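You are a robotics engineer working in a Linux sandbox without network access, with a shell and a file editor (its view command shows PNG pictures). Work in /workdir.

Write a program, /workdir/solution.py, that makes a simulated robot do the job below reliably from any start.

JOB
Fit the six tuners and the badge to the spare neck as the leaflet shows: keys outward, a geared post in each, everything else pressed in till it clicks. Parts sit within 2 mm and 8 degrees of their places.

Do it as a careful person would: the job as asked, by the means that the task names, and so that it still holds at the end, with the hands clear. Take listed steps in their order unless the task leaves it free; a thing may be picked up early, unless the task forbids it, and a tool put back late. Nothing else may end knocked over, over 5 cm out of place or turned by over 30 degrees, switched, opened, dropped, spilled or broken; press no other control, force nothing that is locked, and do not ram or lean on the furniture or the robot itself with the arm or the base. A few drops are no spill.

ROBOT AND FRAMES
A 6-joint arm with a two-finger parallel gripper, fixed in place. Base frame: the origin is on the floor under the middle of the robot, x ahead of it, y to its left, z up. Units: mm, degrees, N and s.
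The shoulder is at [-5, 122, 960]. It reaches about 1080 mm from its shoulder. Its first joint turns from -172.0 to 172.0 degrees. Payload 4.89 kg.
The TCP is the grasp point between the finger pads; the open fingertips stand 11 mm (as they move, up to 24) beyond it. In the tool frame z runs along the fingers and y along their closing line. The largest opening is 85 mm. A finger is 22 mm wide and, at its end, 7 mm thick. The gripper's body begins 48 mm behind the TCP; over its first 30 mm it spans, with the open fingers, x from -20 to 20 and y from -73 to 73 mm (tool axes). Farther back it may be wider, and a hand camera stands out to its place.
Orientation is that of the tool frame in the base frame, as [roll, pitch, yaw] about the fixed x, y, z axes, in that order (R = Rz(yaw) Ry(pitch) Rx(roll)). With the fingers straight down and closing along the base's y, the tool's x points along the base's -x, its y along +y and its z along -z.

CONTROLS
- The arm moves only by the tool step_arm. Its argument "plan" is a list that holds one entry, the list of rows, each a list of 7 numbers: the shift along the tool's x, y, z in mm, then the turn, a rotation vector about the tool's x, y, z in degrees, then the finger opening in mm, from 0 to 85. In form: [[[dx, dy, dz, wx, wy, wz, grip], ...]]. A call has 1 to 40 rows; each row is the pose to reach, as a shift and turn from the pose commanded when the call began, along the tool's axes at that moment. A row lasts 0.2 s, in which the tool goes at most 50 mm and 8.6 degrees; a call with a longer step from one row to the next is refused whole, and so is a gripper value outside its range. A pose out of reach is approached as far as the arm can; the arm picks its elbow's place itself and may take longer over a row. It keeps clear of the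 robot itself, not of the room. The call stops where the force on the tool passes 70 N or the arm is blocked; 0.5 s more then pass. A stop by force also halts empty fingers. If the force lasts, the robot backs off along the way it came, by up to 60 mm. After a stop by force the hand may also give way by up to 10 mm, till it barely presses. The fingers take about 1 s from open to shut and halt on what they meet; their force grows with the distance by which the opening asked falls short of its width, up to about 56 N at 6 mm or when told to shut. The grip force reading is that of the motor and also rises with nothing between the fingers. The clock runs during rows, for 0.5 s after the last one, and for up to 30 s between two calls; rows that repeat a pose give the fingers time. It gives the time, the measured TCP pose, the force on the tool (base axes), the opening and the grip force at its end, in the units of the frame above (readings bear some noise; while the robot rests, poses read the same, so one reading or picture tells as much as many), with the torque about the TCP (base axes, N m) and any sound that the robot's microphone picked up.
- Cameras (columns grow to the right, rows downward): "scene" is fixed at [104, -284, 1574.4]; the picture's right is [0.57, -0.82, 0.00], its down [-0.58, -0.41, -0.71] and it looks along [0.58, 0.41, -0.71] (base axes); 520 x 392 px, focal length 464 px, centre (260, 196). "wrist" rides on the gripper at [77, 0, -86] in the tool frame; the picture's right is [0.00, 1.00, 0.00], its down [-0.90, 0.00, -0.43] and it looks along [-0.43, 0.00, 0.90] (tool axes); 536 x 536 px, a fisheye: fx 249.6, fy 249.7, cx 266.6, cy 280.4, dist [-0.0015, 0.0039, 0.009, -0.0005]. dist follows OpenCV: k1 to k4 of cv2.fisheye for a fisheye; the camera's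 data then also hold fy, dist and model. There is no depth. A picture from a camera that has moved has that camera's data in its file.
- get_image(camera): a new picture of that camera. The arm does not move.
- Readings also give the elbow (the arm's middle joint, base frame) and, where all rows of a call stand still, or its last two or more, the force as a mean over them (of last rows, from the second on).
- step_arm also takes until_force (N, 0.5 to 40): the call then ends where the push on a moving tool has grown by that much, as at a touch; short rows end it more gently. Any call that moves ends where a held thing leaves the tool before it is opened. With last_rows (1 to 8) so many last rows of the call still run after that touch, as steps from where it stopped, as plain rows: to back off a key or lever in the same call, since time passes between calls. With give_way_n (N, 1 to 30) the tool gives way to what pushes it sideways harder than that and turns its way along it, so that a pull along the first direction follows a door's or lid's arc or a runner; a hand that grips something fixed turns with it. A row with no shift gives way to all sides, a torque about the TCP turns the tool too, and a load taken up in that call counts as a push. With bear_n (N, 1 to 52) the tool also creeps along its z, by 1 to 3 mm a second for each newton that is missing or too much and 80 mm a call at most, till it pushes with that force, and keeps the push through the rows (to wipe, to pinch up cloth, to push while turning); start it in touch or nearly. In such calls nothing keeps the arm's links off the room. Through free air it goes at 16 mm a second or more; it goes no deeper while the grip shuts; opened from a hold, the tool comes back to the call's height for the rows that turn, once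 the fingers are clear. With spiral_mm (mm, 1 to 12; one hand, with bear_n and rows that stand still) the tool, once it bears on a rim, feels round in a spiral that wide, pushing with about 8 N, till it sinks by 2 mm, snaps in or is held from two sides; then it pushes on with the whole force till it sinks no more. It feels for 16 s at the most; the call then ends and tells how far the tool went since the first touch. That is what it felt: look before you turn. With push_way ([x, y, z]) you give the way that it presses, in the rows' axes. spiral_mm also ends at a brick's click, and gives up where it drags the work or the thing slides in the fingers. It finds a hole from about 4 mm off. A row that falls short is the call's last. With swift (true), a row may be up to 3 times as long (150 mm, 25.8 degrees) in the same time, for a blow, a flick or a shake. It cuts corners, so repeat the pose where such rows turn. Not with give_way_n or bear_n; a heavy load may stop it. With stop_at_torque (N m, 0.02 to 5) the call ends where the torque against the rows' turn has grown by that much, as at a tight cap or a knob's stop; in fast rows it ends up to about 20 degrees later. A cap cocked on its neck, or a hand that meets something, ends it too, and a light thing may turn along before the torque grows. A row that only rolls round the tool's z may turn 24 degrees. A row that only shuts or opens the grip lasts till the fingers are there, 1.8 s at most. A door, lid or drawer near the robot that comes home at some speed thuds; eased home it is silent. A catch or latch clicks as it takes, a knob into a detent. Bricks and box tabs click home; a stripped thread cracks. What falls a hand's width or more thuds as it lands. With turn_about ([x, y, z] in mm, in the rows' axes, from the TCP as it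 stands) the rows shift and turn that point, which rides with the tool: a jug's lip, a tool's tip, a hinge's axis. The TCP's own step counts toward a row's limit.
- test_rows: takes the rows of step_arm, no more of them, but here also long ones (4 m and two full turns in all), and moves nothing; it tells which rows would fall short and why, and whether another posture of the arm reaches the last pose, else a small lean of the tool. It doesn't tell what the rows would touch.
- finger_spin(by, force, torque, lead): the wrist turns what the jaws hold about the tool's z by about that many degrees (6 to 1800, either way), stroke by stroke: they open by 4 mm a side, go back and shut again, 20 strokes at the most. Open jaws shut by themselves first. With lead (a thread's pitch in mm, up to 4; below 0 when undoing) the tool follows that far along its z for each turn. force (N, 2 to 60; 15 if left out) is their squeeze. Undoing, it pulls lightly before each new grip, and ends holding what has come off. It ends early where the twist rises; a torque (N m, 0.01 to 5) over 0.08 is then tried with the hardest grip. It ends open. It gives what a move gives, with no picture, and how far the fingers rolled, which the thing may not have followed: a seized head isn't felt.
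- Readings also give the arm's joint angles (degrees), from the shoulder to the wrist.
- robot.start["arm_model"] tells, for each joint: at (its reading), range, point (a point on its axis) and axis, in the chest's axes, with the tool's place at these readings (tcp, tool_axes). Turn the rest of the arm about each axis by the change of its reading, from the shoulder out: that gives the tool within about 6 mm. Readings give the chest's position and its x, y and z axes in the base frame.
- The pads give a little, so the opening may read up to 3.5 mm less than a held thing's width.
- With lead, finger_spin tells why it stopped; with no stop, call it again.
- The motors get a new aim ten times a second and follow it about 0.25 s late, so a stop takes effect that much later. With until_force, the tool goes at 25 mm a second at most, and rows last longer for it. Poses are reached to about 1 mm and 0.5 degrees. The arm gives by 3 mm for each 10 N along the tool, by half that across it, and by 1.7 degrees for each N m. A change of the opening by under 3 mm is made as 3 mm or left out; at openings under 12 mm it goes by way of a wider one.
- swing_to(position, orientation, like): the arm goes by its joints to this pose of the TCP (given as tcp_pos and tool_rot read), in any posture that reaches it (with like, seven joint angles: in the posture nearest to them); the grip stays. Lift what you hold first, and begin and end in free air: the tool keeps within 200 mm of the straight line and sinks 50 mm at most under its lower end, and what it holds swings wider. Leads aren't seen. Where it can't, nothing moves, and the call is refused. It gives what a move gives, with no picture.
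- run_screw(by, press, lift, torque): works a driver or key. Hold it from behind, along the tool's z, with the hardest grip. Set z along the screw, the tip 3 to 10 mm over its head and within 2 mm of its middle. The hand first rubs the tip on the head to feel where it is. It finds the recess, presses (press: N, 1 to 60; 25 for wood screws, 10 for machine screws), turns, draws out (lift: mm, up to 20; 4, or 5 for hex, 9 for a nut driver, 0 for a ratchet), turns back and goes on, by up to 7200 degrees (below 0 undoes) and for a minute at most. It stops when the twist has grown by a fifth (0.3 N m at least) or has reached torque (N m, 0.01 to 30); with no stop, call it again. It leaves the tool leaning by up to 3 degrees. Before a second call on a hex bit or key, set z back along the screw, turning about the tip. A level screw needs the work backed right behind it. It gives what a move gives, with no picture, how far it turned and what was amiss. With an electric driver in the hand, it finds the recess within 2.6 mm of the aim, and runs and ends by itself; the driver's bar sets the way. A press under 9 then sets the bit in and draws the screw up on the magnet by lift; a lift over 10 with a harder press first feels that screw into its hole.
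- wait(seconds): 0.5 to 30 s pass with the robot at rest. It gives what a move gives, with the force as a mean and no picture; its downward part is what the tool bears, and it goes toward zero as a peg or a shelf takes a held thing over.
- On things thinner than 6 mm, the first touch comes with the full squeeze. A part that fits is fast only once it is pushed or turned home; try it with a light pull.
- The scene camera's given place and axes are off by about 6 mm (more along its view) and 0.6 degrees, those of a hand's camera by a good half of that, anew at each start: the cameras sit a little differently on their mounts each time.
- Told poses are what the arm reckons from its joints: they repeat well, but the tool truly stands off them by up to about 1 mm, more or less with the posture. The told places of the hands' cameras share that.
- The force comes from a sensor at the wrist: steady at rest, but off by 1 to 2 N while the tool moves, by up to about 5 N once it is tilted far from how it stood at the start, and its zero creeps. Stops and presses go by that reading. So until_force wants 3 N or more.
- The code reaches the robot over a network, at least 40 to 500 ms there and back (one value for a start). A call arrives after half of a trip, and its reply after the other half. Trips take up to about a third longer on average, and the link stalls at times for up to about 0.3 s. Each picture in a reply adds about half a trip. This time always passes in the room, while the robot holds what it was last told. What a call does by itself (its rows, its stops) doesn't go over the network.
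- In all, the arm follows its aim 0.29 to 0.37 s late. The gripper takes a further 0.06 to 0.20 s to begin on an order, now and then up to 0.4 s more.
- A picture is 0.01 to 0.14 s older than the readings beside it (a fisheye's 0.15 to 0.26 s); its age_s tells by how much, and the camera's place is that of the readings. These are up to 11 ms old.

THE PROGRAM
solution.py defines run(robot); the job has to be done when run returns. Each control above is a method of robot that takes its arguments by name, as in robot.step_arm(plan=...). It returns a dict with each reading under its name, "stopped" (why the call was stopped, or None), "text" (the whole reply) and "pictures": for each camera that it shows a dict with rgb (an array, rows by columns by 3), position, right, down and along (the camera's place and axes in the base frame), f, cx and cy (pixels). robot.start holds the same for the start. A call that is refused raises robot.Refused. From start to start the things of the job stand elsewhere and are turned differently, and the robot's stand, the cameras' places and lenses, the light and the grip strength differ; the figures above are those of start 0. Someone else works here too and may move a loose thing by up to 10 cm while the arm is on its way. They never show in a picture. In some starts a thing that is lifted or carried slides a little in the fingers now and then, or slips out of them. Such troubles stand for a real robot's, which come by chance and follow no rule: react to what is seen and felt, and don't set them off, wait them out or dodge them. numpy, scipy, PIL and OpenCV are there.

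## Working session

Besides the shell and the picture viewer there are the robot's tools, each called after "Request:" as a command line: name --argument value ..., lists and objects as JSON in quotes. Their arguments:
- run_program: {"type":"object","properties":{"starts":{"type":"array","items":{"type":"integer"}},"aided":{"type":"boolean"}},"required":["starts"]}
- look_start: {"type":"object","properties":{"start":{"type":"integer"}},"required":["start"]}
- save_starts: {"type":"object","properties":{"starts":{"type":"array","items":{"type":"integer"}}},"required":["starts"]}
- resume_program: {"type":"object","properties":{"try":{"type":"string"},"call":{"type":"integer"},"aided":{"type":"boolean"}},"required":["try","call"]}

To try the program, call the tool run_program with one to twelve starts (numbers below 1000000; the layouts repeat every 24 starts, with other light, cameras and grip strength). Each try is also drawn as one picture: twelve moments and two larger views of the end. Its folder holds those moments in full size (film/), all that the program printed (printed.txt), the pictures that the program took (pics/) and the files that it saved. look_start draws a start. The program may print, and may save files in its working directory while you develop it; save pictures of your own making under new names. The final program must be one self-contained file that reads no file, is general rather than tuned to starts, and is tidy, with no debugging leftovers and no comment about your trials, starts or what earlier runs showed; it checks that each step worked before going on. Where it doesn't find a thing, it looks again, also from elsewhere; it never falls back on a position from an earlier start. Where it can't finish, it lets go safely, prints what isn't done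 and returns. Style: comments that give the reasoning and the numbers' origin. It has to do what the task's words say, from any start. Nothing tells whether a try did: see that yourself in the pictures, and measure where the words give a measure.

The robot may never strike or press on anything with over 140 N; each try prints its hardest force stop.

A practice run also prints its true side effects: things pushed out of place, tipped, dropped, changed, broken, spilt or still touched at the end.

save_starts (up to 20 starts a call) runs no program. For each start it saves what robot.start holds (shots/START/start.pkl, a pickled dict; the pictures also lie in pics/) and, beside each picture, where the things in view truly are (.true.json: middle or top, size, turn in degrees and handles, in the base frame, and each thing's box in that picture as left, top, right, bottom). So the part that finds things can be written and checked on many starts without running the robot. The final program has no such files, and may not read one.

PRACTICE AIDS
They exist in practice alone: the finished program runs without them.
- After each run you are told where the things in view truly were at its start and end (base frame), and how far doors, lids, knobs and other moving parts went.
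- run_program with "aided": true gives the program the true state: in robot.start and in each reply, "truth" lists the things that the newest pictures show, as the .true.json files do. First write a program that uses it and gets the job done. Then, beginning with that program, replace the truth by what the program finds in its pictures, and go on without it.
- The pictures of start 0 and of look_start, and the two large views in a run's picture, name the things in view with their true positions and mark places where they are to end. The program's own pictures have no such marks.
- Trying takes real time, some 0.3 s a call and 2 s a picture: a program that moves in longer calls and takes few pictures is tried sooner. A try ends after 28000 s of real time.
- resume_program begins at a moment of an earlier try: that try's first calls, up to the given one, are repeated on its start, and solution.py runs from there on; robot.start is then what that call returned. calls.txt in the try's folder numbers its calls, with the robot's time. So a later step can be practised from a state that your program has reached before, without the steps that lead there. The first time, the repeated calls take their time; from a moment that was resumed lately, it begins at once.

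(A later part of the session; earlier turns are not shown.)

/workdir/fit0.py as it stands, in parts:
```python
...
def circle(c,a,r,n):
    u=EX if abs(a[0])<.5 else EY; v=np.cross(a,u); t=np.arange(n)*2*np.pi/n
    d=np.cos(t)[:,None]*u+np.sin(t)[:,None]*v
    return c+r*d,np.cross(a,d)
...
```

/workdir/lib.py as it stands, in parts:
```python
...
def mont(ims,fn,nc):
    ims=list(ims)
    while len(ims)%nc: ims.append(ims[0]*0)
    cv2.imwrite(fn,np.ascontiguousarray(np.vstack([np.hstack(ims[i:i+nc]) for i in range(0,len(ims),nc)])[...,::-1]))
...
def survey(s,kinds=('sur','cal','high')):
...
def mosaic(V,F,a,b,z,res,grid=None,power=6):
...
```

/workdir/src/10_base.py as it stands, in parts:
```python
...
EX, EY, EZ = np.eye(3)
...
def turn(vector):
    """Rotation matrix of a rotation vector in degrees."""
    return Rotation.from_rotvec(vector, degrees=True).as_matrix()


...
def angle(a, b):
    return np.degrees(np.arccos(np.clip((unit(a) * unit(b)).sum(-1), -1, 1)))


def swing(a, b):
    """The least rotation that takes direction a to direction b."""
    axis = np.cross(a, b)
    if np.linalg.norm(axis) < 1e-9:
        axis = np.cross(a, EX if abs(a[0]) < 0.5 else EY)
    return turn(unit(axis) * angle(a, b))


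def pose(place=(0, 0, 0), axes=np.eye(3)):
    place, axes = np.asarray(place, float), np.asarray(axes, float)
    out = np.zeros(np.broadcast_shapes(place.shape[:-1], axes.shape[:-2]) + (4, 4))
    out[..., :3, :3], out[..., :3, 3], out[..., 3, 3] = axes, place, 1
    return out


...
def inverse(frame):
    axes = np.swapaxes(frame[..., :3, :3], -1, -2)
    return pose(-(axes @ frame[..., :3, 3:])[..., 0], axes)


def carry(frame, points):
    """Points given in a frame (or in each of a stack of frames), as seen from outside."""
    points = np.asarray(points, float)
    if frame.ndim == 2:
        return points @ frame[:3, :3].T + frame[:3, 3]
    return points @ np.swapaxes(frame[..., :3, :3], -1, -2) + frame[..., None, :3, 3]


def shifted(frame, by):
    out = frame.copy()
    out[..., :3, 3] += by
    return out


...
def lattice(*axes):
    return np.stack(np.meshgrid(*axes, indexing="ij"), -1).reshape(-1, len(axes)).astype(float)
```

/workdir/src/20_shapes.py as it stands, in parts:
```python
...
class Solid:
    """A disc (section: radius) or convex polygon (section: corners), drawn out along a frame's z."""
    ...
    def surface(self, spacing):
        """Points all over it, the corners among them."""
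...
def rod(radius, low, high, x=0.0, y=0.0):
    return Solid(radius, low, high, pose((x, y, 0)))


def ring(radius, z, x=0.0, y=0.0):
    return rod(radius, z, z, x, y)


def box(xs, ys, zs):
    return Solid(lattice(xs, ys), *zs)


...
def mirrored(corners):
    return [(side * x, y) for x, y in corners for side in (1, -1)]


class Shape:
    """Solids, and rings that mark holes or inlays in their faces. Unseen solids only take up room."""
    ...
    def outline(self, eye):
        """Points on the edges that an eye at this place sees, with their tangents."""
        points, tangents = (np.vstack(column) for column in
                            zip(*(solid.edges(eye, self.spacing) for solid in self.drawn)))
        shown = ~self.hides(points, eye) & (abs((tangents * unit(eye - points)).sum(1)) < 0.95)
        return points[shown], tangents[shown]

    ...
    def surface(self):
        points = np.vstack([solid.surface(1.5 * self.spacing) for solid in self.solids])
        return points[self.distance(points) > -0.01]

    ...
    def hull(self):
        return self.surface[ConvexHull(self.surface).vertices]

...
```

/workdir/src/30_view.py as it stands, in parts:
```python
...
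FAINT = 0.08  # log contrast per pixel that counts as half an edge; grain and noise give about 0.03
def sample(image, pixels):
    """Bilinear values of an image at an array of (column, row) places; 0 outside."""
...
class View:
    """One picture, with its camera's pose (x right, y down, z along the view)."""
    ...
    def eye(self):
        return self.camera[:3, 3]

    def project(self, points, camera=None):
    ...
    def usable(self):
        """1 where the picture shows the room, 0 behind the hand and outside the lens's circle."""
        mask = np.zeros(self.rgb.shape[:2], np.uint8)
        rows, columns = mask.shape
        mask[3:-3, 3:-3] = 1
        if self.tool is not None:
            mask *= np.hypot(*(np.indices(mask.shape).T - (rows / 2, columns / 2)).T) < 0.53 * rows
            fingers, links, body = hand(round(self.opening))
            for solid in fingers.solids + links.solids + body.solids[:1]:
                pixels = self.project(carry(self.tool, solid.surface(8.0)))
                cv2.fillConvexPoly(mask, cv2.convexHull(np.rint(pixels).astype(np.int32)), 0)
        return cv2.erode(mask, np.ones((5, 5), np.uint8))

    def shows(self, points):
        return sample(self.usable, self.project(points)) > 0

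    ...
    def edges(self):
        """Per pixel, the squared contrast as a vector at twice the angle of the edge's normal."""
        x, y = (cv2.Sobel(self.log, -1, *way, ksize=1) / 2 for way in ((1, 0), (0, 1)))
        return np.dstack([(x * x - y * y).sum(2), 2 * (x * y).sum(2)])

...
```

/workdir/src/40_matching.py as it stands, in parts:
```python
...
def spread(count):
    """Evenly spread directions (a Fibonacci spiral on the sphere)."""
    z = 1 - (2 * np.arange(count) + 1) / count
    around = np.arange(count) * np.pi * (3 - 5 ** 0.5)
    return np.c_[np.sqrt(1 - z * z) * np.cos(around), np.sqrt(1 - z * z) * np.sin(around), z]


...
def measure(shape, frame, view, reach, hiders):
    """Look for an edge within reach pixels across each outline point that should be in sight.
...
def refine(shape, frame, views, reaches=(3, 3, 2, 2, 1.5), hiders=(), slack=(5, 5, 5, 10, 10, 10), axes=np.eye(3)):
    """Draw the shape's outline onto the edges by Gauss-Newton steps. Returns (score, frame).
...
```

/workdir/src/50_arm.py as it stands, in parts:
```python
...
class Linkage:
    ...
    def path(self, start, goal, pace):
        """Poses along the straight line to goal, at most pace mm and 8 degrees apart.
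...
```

View /workdir/v/a.png

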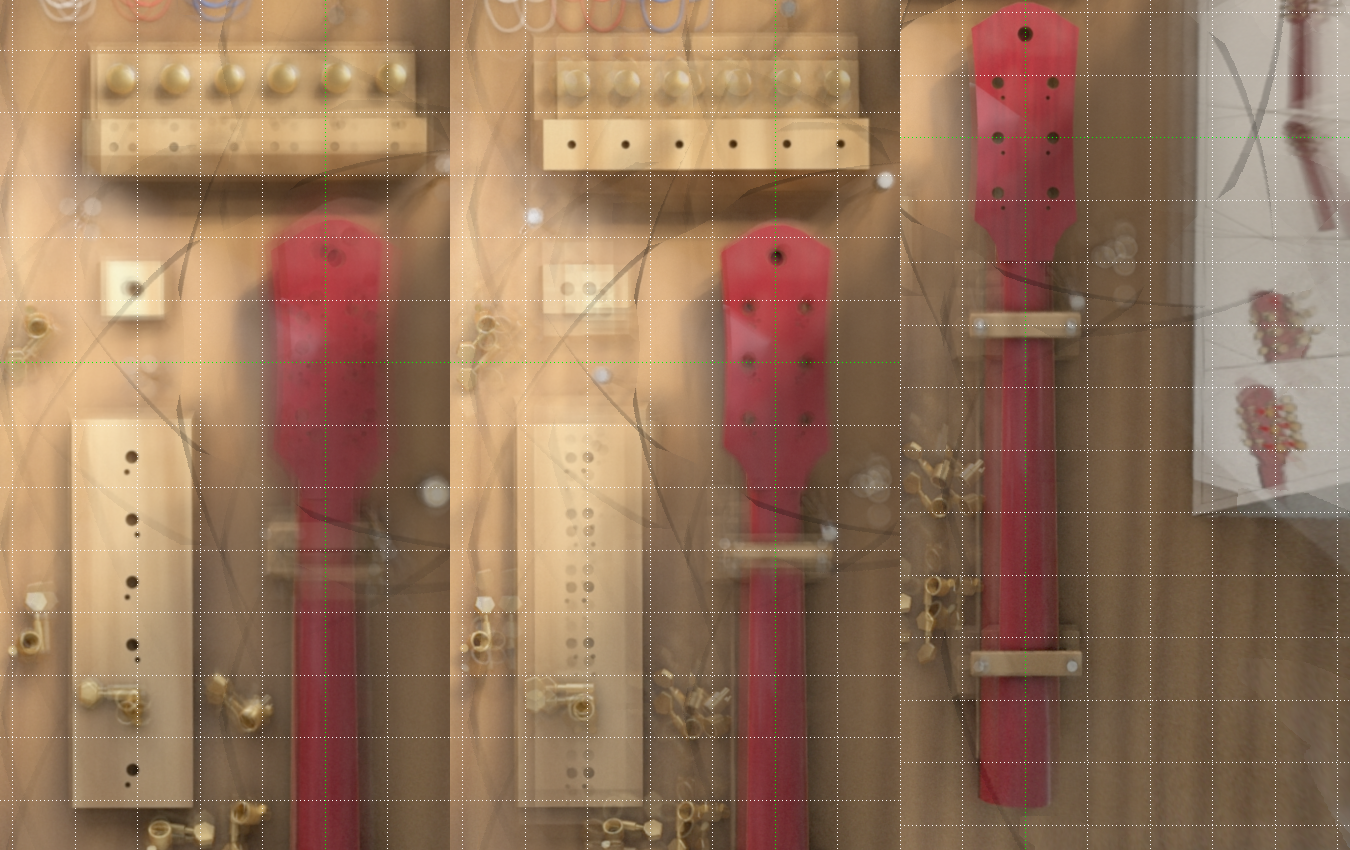

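```bash
cd /workdir; cat > /tmp/a.py <<'E'
import sys; sys.path.insert(0,'/workdir')
from lib import *
seen={}
for f in glob.glob('shots/*/pics/*.true.json')+glob.glob('runs/*/pics/*.true.json'):
    for t in json.load(open(f))['things']: seen.setdefault(t['name'],t)
for k,t in seen.items(): print(k,t['size'],t['foot_top_z'],t['tilt'])
F,V,T=survey(0)
m=np.max([v.rgb.max(2) for v in V],0)>30; yy,xx=np.nonzero(m); print('circle',np.hypot(xx-266.6,yy-280.4).max(),np.hypot(xx-268,yy-268).max())
yy,xx=np.nonzero(~m[:300]); print(np.hypot(xx-266.6,yy-280.4).min(),np.hypot(xx-268,yy-268).min())
def fitbox(b,V,rings=()):
    b=np.array(b,float); V=[v for v in V if v.shows(carry(F,b.reshape(3,2).mean(1))) and np.linalg.norm(v.eye-carry(F,b.reshape(3,2).mean(1)))<330]
    def sc(b): 
        sh=Shape([Solid(lattice(b[:2],b[2:4]),b[5]-49,b[5]-49)],spacing=3)
        f=[measure(sh,F,v,2,()) for v in V]; o,s=(np.concatenate([x[k] for x in f]) for k in (2,3)); return (s/(1+o**2)).mean()
    for st in (2,1,.5,.5):
        for k in (5,0,1,2,3):
            c=[b+np.eye(6)[k]*st*d for d in range(-3,4)]; b=max(c,key=sc)
    print(b,'%.2f'%sc(b),len(V))
fitbox([-202,-106,46,356,0,20],V); fitbox([-175,85,-194,-153,0,40],V); fitbox([-186,74,-254,-194,0,8],V); fitbox([-178,-128,-81,-36,0,16],V)
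fitbox([-45,45,140,160,0,50],V); fitbox([-45,45,410,430,0,50],V)
for c,r in (((-155,76,20),5),((-155,326,20),5),((-153,-174,40),3.3),((62,-174,40),3.3),((-153,-59,16),6),((-35,150,53),3.5),((36,420,53),3.5)):
    X=carry(F,np.array(c)-[0,0,49]); W=[v for v in V if v.shows(X) and np.linalg.norm(v.eye-X)<300]
    o=[(*refine(Shape([ring(R,0)]),pose(X),W,slack=(3,3,3,.01,.01,.01)),R) for R in r+np.arange(-1,1.1,.25)]; b=max(o,key=lambda x:x[0]); print('%.2f'%b[0],carry(inverse(F),b[1][:3,3])+[0,0,49],b[2])
E
python3 /tmp/a.py
```

```text
geared post [13.0, 13.0, 45.0] [740.0, 785.0] 0
treble tuner [38.0, 52.0, 25.0] [749.0, 776.0] 2
bass tuner [38.0, 52.0, 25.0] [728.0, 771.0] 21
tuner cap [22.0, 22.0, 8.0] [759.0, 767.0] 0
circle 286.82663753563753 297.6071235706565
286.6641240197315 274.3082208028042
[-203.  -106.5   45.   356.     0.    20. ] 0.73 10
[-185.    86.5 -195.  -154.5    0.    41. ] 0.65 8
[-185.5   74.5 -250.  -195.5    0.    11.5] 0.44 9
[-177.5 -132.5  -82.5  -37.5    0.    14. ] 0.76 14
[-44.5  44.5 140.  159.5   0.   47.5] 0.64 9
[-44.   45.  410.  430.    0.   49.5] 0.84 2Traceback (most recent call last):
  File "/tmp/a.py", line 23, in <module>
    o=[(*refine(Shape([ring(R,0)]),pose(X),W,slack=(3,3,3,.01,.01,.01)),R) for R in r+np.arange(-1,1.1,.25)]; b=max(o,key=lambda x:x[0]); print('%.2f'%b[0],carry(inverse(F),b[1][:3,3])+[0,0,49],b[2])
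         ~~~~~~^^^^^^^^^^^^^^^^^^^^^^^^^^^^^^^^^^^^^^^^^^^^^^^^^^^^^^^^
  File "/workdir/src/40_matching.py", line 98, in refine
    frame, moved = frame @ pose(shape.middle), np.zeros(6)
                                ^^^^^^^^^^^^
  File "/workdir/src/20_shapes.py", line 143, in middle
    return self.bounds.mean(0)
           ^^^^^^^^^^^
    val = self.func(instance)
  File "/workdir/src/20_shapes.py", line 139, in bounds
    return np.array([self.hull.min(0), self.hull.max(0)])
                     ^^^^^^^^^
    val = self.func(instance)
  File "/workdir/src/20_shapes.py", line 135, in hull
    return self.surface[ConvexHull(self.surface).vertices]
                        ~~~~~~~~~~^^^^^^^^^^^^^^
  File "scipy/spatial/_qhull.pyx", line 2492, in scipy.spatial._qhull.ConvexHull.__init__
  File "scipy/spatial/_qhull.pyx", line 356, in scipy.spatial._qhull._Qhull.__init__
scipy.spatial._qhull.QhullError: QH6154 Qhull precision error: Initial simplex is flat (facet 1 is coplanar with the interior point)

While executing:  | qhull i Qt
Options selected for Qhull 2020.2.r 2020/08/31:
  run-id 984083389  incidence  Qtriangulate  _pre-merge  _zero-centrum
  _max-width  8  Error-roundoff 5.5e-15  _one-merge 3.9e-14
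  _near-inside 1.9e-13  Visible-distance 1.1e-14  U-max-coplanar 1.1e-14
  Width-outside 2.2e-14  _wide-facet 6.7e-14  _maxoutside 4.4e-14

The input to qhull appears to be less than 3 dimensional, or a
computation has overflowed.

Qhull could not construct a clearly convex simplex from points:
- p3(v4):  -1.2   3.8     0
- p8(v3):   1.2  -3.8     0
- p0(v2):     4     0     0
- p5(v1):    -4 4.9e-16     0

The center point is coplanar with a facet, or a vertex is coplanar
with a neighboring facet.  The maximum round off error for
computing distances is 5.5e-15.  The center point, facets and distances
to the center point are as follows:

center point -1.11e-16 1.225e-16        0

facet p8 p0 p5 distance=    0
facet p3 p0 p5 distance=    0
facet p3 p8 p5 distance=    0
facet p3 p8 p0 distance=    0

These points either have a maximum or minimum x-coordinate, or
they maximize the determinant for k coordinates.  Trial points
are first selected from points that maximize a coordinate.

The min and max coordinates for each dimension are:
  0:        -4         4  difference=    8
  1:    -3.804     3.804  difference= 7.608
  2:         0         0  difference=    0

If the input should be full dimensional, you have several options that
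may determine an initial simplex:
  - use 'QJ'  to joggle the input and make it full dimensional
  - use 'QbB' to scale the points to the unit cube
  - use 'QR0' to randomly rotate the input for different maximum points
  - use 'Qs'  to search all points for the initial simplex
  - use 'En'  to specify a maximum roundoff error less than 5.5e-15.
  - trace execution with 'T3' to see the determinant for each point.

If the input is lower dimensional:
  - use 'QJ' to joggle the input and make it full dimensional
  - use 'Qbk:0Bk:0' to delete coordinate k from the input.  You should
    pick the coordinate with the least range.  The hull will have the
    correct topology.
  - determine the flat containing the points, rotate the points
    into a coordinate plane, and delete the other coordinates.
  - add one or more points to make the input full dimensional.
```

```bash
cd /workdir; python3 - <<'E'
s=open('src/20_shapes.py').read()
s=s.replace("return np.array([self.hull.min(0), self.hull.max(0)])","return np.array([self.surface.min(0), self.surface.max(0)])")
open('src/20_shapes.py','w').write(s)
s=open('src/30_view.py').read()
s=s.replace("mask *= np.hypot(*(np.indices(mask.shape).T - (rows / 2, columns / 2)).T) < 0.53 * rows","mask *= np.hypot(*(np.indices(mask.shape)[::-1].T - self.centre).T) < 1.14 * self.focal[0]")
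s=s.replace("        rows, columns = mask.shape\n","")
open('src/30_view.py','w').write(s)
s=open('/tmp/a.py').read()
s=s.replace("fitbox([-202,-106,46,356,0,20],V); fitbox([-175,85,-194,-153,0,40],V); fitbox([-186,74,-254,-194,0,8],V); fitbox([-178,-128,-81,-36,0,16],V)","fitbox([-175,85,-194,-153,0,40],V); fitbox([-186,74,-254,-194,0,8],V)").replace("fitbox([-45,45,140,160,0,50],V); fitbox([-45,45,410,430,0,50],V)","")
s=s[s.index("F,V,T=survey"):]
s="import sys; sys.path.insert(0,'/workdir')\nfrom lib import *\n"+s
s+='''
ims=[]
for k in (0,17):
    F,V,T=survey(k,('sur',)); ims.append(mosaic(V,F,(-300,380),(-700,620),-49,2,100))
st=pickle.load(open('shots/0/start.pkl','rb')); ims.append(np.zeros_like(ims[0]))
mont(ims[:2],'v/a.png',2)
'''
open('/tmp/a.py','w').write(s)
E
python3 /tmp/a.py 2>&1 | tail -12; grep -h -o '"name": "\(leaflet\|patch chart\|drum sampler\|gear holder\|pearl badge\)[^}]*' -r runs/*/ shots --include=*.json | sort -u -k2,2 | head; python3 - <<'E'
import pickle,glob
seen={}
for f in glob.glob('/workdir/runs/00[4-7]*/log.pkl')+glob.glob('/workdir/runs/0[01][08]*/log.pkl'):
    for x in pickle.load(open(f,'rb')):
        tr=x[4] if len(x)==5 else x[1].get('truth')
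        for t in tr or []: seen.setdefault(t['name'],t)
for k,t in seen.items(): print(t)
E
```

```text
circle 286.82663753563753 297.6071235706565
286.6641240197315 274.3082208028042
[-185.    83.  -195.  -154.5    0.    41. ] 0.65 8
[-185.5   74.5 -250.  -195.5    0.    11.5] 0.48 7
0.89 [-155.    75.2   20. ] 4.75
0.87 [-154.2  325.5   20.2] 4.75
0.17 [-156.5 -174.6   40.4] 2.8
0.13 [  59.2 -175.2   40.2] 3.55
0.92 [-155.1  -59.9   14. ] 6.0
0.71 [-35.8 150.1  53.6] 4.0
0.70 [ 36.6 419.9  55.5] 4.25
{'name': 'geared post', 'centre': [572.0, -16.0, 762.0], 'size': [13.0, 13.0, 45.0], 'yaw': -177.0, 'tilt': 0, 'foot_top_z': [740.0, 785.0]}
{'name': 'treble tuner', 'centre': [649.0, 482.0, 752.0], 'size': [38.0, 52.0, 25.0], 'yaw': -72.0, 'tilt': 47, 'foot_top_z': [726.0, 778.0]}
{'name': 'bass tuner', 'centre': [593.0, 372.0, 762.0], 'size': [38.0, 52.0, 25.0], 'yaw': -90.0, 'tilt': 2, 'foot_top_z': [749.0, 776.0]}
{'name': 'tuner cap', 'centre': [603.0, -127.0, 763.0], 'size': [22.0, 22.0, 8.0], 'yaw': -90.0, 'tilt': 0, 'foot_top_z': [759.0, 767.0]}
{'name': 'tuner holder', 'centre': [610.0, 450.0, 750.0], 'size': [310.0, 96.0, 20.0], 'yaw': -90.0, 'tilt': 0, 'foot_top_z': [740.0, 760.0]}
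{'name': 'pearl badge', 'centre': [442.0, 0.0, 747.0], 'size': [22.0, 22.0, 14.0], 'yaw': -119.0, 'tilt': 0, 'foot_top_z': [740.0, 754.0]}
```

View /workdir/v/a.png

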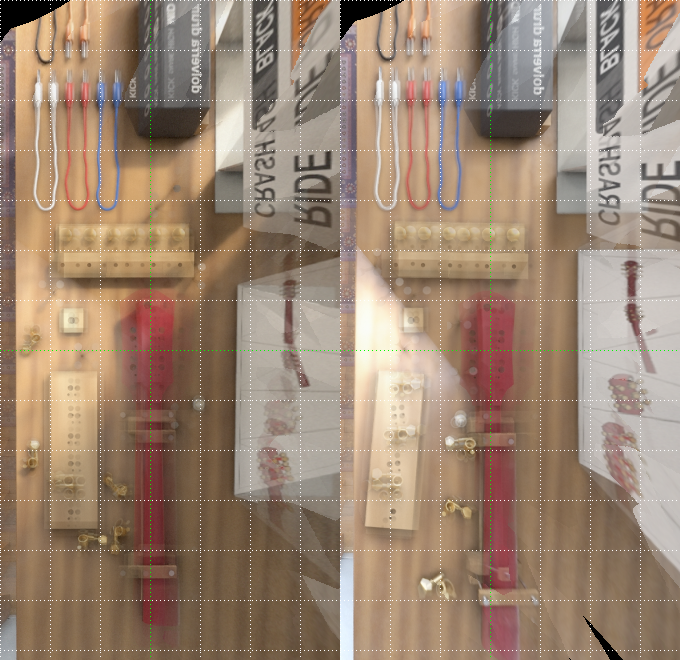

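```bash
cd /workdir; cat > /tmp/a.py <<'E'
import sys; sys.path.insert(0,'/workdir')
from lib import *
def lean(foot,top,thick,y0,y1):
    # polygon in (z,x) drawn along y
    return Solid([(0,foot),(top[1],top[0]),(top[1],top[0]+thick),(0,foot+thick)],y0,y1,pose(axes=np.array([EZ,EX,EY]).T))
SIGN=Shape([box((135,303),(-695,-275),(0,8)),lean(165,(270,336),4,-695,-275),box((-40,100),(-695,-425),(0,78))],spacing=6)
LEAF=Shape([lean(177,(309,266),2,-128,292)],spacing=6)
F,V,T=survey(0); G=shifted(F,[0,0,-49]); st=pickle.load(open('shots/0/start.pkl','rb'))
ims=[]
for v in [View(st['pictures']['scene']),V[-1],V[-2],V[16],V[-3],V[-5]]:
    im=np.zeros((536,536,3),np.uint8); im[:v.rgb.shape[0],:v.rgb.shape[1]]=255*(v.rgb/255)**.6
    for sh in (SIGN,LEAF):
        for q in v.project(carry(G,sh.outline(carry(inverse(G),v.eye))[0])): cv2.circle(im,(int(q[0]),int(q[1])),1,(0,255,0),-1)
    ims.append(im)
mont(ims,'v/a.png',3)
E
python3 /tmp/a.py
```

```text
(no output)
```

View /workdir/v/a.png

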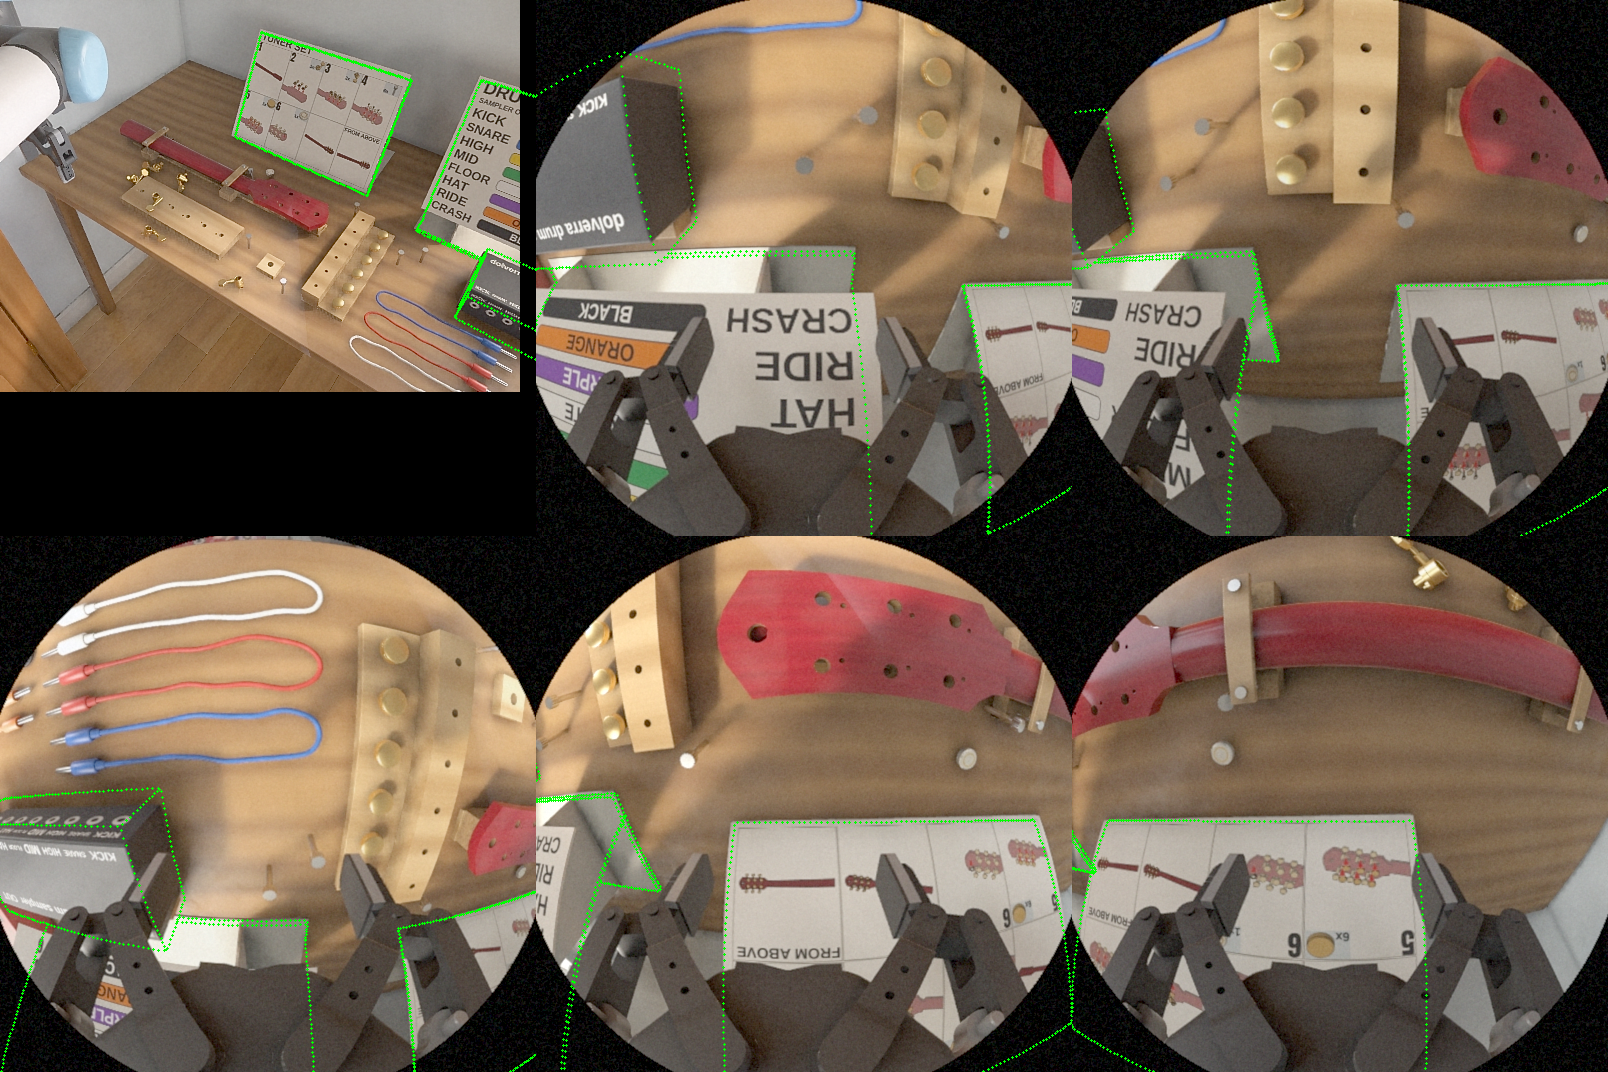

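```bash
cd /workdir; cat > /tmp/a.py <<'E'
import sys; sys.path.insert(0,'/workdir')
from lib import *
from scipy.optimize import least_squares
F,V,T=survey(0); G=shifted(F,[0,0,-49]); st=pickle.load(open('shots/0/start.pkl','rb')); S=View(st['pictures']['scene'])
def tri(obs,x0,fix=None):
    r=least_squares(lambda x:np.concatenate([v.project(carry(G,x))-p for v,p in obs]+([[10*(x[fix[0]]-fix[1])]] if fix else [])),x0); print(r.x,r.fun.std().round(1))
tri([(V[-1],(339,293)),(V[-2],(144,299)),(V[-3],(38,290))],[150,-270,50])
tri([(S,(480,77))],[250,-270,300],(2,336))
tri([(S,(262,28))],[250,270,300],(1,295)); tri([(S,(411,74))],[250,270,300],(1,-128))
tri([(V[-1],(426,284)),(V[-2],(324,284)),(V[-3],(197,284))],[150,-120,0])
tri([(V[-3],(501,280)),(V[-5],(342,279))],[150,290,0])
tri([(V[-1],(86,72)),(V[16],(133,277))],[-20,-430,70])
tri([(V[-1],(318,247)),(V[-2],(180,250)),(V[16],(309,380))],[130,-270,0])
print(carry(inverse(G),np.array([[498,0,740],[700,790,740],[338,600,0]])))
tri([(V[-2],(250,398))],[130,-200,0],(2,0)); tri([(V[-5],(520,345))],[130,700,0],(2,0))
E
python3 /tmp/a.py
```

```text
[ 124.9 -276.6   80.8] 3.6
[ 283. -269.  336.] 0.0
[316.4 295.  275.3] 0.0
[ 293.  -128.   290.8] 0.0
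[ 174.7 -130.2   -0.7] 0.3
[168.  292.3   1.9] 0.1
[ -35.6 -439.3   50.5] 6.2
[ 130.  -275.3    1. ] 1.5
[[-267.5  -98.8   -0.4]
 [ -63.7  690.8   -0.4]
 [-426.2  501.6 -740.4]]
[ 422.5 -220.1    0. ] 0.0
[358.9 812.5  -0. ] 0.0
```

```bash
cd /workdir; cat > src/25_things.py <<'E'


# ---------------------------------------------------------------- the things of the job
# All sizes were measured in close pictures from several sides.

class Kind(Shape):
    """A kind of part. Its z is the axis it is fitted along; z = 0 is the face that rests on its seat.

    wall is the round wall to grip (radius, low, high), lead how far the part travels inside its
    seat, weight its centre of mass. Only a keyed part has a right way round.
    """

    def __init__(self, name, count, solids, rings, wall, lead, weight, keyed=False):
        super().__init__(solids, rings)
        self.name, self.count, self.wall, self.lead = name, count, wall, lead
        self.weight, self.keyed = np.array(weight, float), keyed

    @functools.cached_property
    def rests(self):
        """Its ways of lying on a level face: where the centre of mass is locally lowest."""
        ups = spread(4000) if self.keyed else turn(EY * np.arange(181)[:, None]) @ EZ
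        heights = ((self.weight - self.hull) @ ups.T).max(0)
        hollows = [up for up, height in zip(ups, heights)
                   if height <= heights[ups @ up > np.cos(np.radians(12 if self.keyed else 3))].min()]
        return np.array([self.standing(swing(up, EZ)) for up in hollows])

    def standing(self, axes):
        """The frame with these axes that touches z = 0 and has the part's middle over the origin."""
        x, y, _ = axes @ self.middle
        return pose((-x, -y, -(self.hull @ axes[2]).min()), axes)


def tuner(name, side):
    """The key points along y. A bass tuner (side 1) has its barrel at -x and its locating tab at +x."""
    barrel = pose((-11.5 * side, 0, 5), turn(-90 * EX))
    key = [(x - 11.5 * side, y) for x, y in mirrored([(3.9, 25.5), (10.8, 33.3), (6.85, 42.9)])]
    solids = [rod(9.1, 0, 14.7), rod(4.8, -9.7, 0), Solid(4, -6.5, 17.4, barrel), Solid(2, 17.4, 25.5, barrel),
              Solid(key, 2.25, 7.75), rod(3.6, 0, 2.5, 12.1 * side, -4), rod(1.3, -4, 0, 12.1 * side, -4)]
    return Kind(name, 3, solids, [ring(6.8, 14.7)], (9.1, 0, 14.7), 10, (-4.6 * side, 10, 4.6), keyed=True)


TREBLE, BASS = tuner("treble tuner", -1), tuner("bass tuner", 1)
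POST = Kind("post", 6, [rod(6.5, 0, 9), rod(3, -36, 0)], [], (6.4, 0, 9), 36, (0, 0, -6))
CAP = Kind("cap", 6, [rod(11.2, -5, 3)], [], (11.2, -5, 3), 5, (0, 0, 0))
BADGE = Kind("badge", 1, [rod(11, 0, 8), rod(5.8, -6, 0)], [ring(7.3, 8)], (11, 0, 8), 6, (0, 0, 2.8))
KINDS = TREBLE, BASS, POST, CAP, BADGE  # in the leaflet's order

# The neck's frame: on the bench, under the middle of the six bores, x away from the robot, y to the heel.
HEAD_TOP = 49
BORES = lattice([22, -22], [-44.1, 0, 44.1], [HEAD_TOP])
BADGE_HOLE = np.array([0, -83.1, HEAD_TOP])
NECK_OUTLINE = [(0, -108), (25, -100), (43, -84), (39, 0), (41, 66), (22, 95), (28, 535)]  # half width, y
HEAD_HOLES = Shape([], [ring(4.7, z, x, y) for x, y, z in BORES] + [ring(6, HEAD_TOP, *BADGE_HOLE[:2])]
                   + [ring(1.55, z, x - 4 * np.sign(x), y + 12) for x, y, z in BORES],
                   spacing=1.3, unseen=[box((-40, 40), (-90, 60), (40, 48))])
NECK = Shape([Solid(mirrored(NECK_OUTLINE[:6]), 33, HEAD_TOP), box((-20, 20), (-118, -85), (0, 34)),
              Solid(mirrored([(22, 80), (31, 537)]), 0, 46)]
             + [solid for y in (150, 420) for solid in
                (box((-45, 45), (y - 21, y + 21), (0, 22)), box((-45, 45), (y - 10, y + 10), (0, 50)),
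                 rod(4.5, 0, 55, -36, y), rod(4.5, 0, 55, 36, y))], spacing=4.0)


class Holder(Shape):
    """A loose wooden holder; sockets tells where each kind of part may stand in it."""

    def __init__(self, solids, rings, sockets, unseen=()):
        super().__init__(solids, rings, 3.0, unseen)
        self.sockets = sockets


TRAY_HOLES = lattice([0], np.arange(-125, 126, 50), [20])
RACK_ROW = np.arange(-107.5, 108, 43)
TRAY = Holder([box((-48, 48), (-155, 155), (0, 20))], [ring(4.75, z, x, y) for x, y, z in TRAY_HOLES],
              {TREBLE: TRAY_HOLES, BASS: TRAY_HOLES})
RACK = Holder([box((-130, 130), (7, 48), (0, 40)), box((-130, 130), (-48, 7), (0, 11))],
              [ring(3.3, 40, x, 28) for x in RACK_ROW],
              {POST: lattice(RACK_ROW, [28], [40]), CAP: lattice(RACK_ROW, [-24.5], [24])})
BLOCK = Holder([box((-22.5, 22.5), (-22.5, 22.5), (0, 14))], [ring(6, 14)], {BADGE: np.array([[0.0, 0, 14]])})
LEAFLET = Shape([Solid([(0, 0), (269, 125), (0, 218)], -211, 211, pose(axes=np.array([EZ, EX, EY]).T))], spacing=6.0)
E
cat > /tmp/a.py <<'E'
import sys; sys.path.insert(0,'/workdir')
from lib import *
for k in KINDS: print(k.name,[(round(angle(r[2,:3],EZ)),r[2,:3].round(2).tolist(),round(float(carry(r,k.weight)[2]),1)) for r in k.rests])
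def busy(v):
    size=np.hypot(v.edges[...,0],v.edges[...,1]); w=size/(size+(2*FAINT)**2)*v.usable
    a=cv2.GaussianBlur(np.dstack([w,v.edges*(w/(size+1e-9))[...,None]]),(0,0),6)
    return a[...,0]-np.hypot(a[...,1],a[...,2])
ims=[]
for s in (0,15,17,8):
    F,V,T=survey(s,('sur',)); xs=np.arange(-280,270,1.5); ys=np.arange(-420,600,1.5); X=carry(F,lattice(ys,xs,[-37])[:,[1,0,2]]).reshape(len(ys),len(xs),3)
    S=W=1e-9
    for v in V:
        uv=v.project(X); w=sample(v.usable,uv)*(200/np.linalg.norm(X-v.eye,axis=2))**6; S=S+w*np.log(sample(busy(v),uv)+.02); W=W+w
    im=np.repeat(np.uint8(np.clip(np.exp(S/W)*600,0,255))[...,None],3,2)
    for t in T:
        c=carry(inverse(F),t['centre']); cv2.circle(im,(int((c[0]+280)/1.5),int((c[1]+420)/1.5)),16,(255,0,0) if 'post' in t['name'] else (0,255,0),1)
    ims.append(im)
mont(ims,'v/a.png',4)
E
python3 /tmp/a.py
```

```text
treble tuner [(24, [-0.38, -0.13, 0.92], 11.9), (46, [-0.71, 0.13, 0.7], 11.4), (50, [0.69, -0.35, 0.64], 13.0), (90, [-0.18, 0.98, -0.01], 18.2), (109, [0.88, -0.35, -0.33], 12.6), (169, [-0.02, -0.19, -0.98], 9.6)]
bass tuner [(16, [0.07, -0.27, 0.96], 12.1), (39, [-0.52, -0.35, 0.78], 13.2), (49, [0.74, 0.14, 0.66], 11.5), (53, [-0.72, -0.35, 0.6], 13.2), (90, [0.16, 0.99, -0.0], 18.2), (109, [-0.88, -0.33, -0.33], 12.6), (170, [0.04, -0.16, -0.99], 9.7)]
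post [(0, [0.0, 0.0, 1.0], 30.0), (85, [1.0, 0.0, 0.09], 5.8), (180, [0.0, 0.0, -1.0], 15.0)]
cap [(0, [0.0, 0.0, 1.0], 5.0), (90, [1.0, 0.0, 0.0], 11.1), (180, [0.0, 0.0, -1.0], 3.0)]
badge [(0, [0.0, 0.0, 1.0], 8.8), (48, [0.74, 0.0, 0.67], 10.1), (90, [1.0, 0.0, 0.0], 11.0), (180, [0.0, 0.0, -1.0], 5.2)]
```

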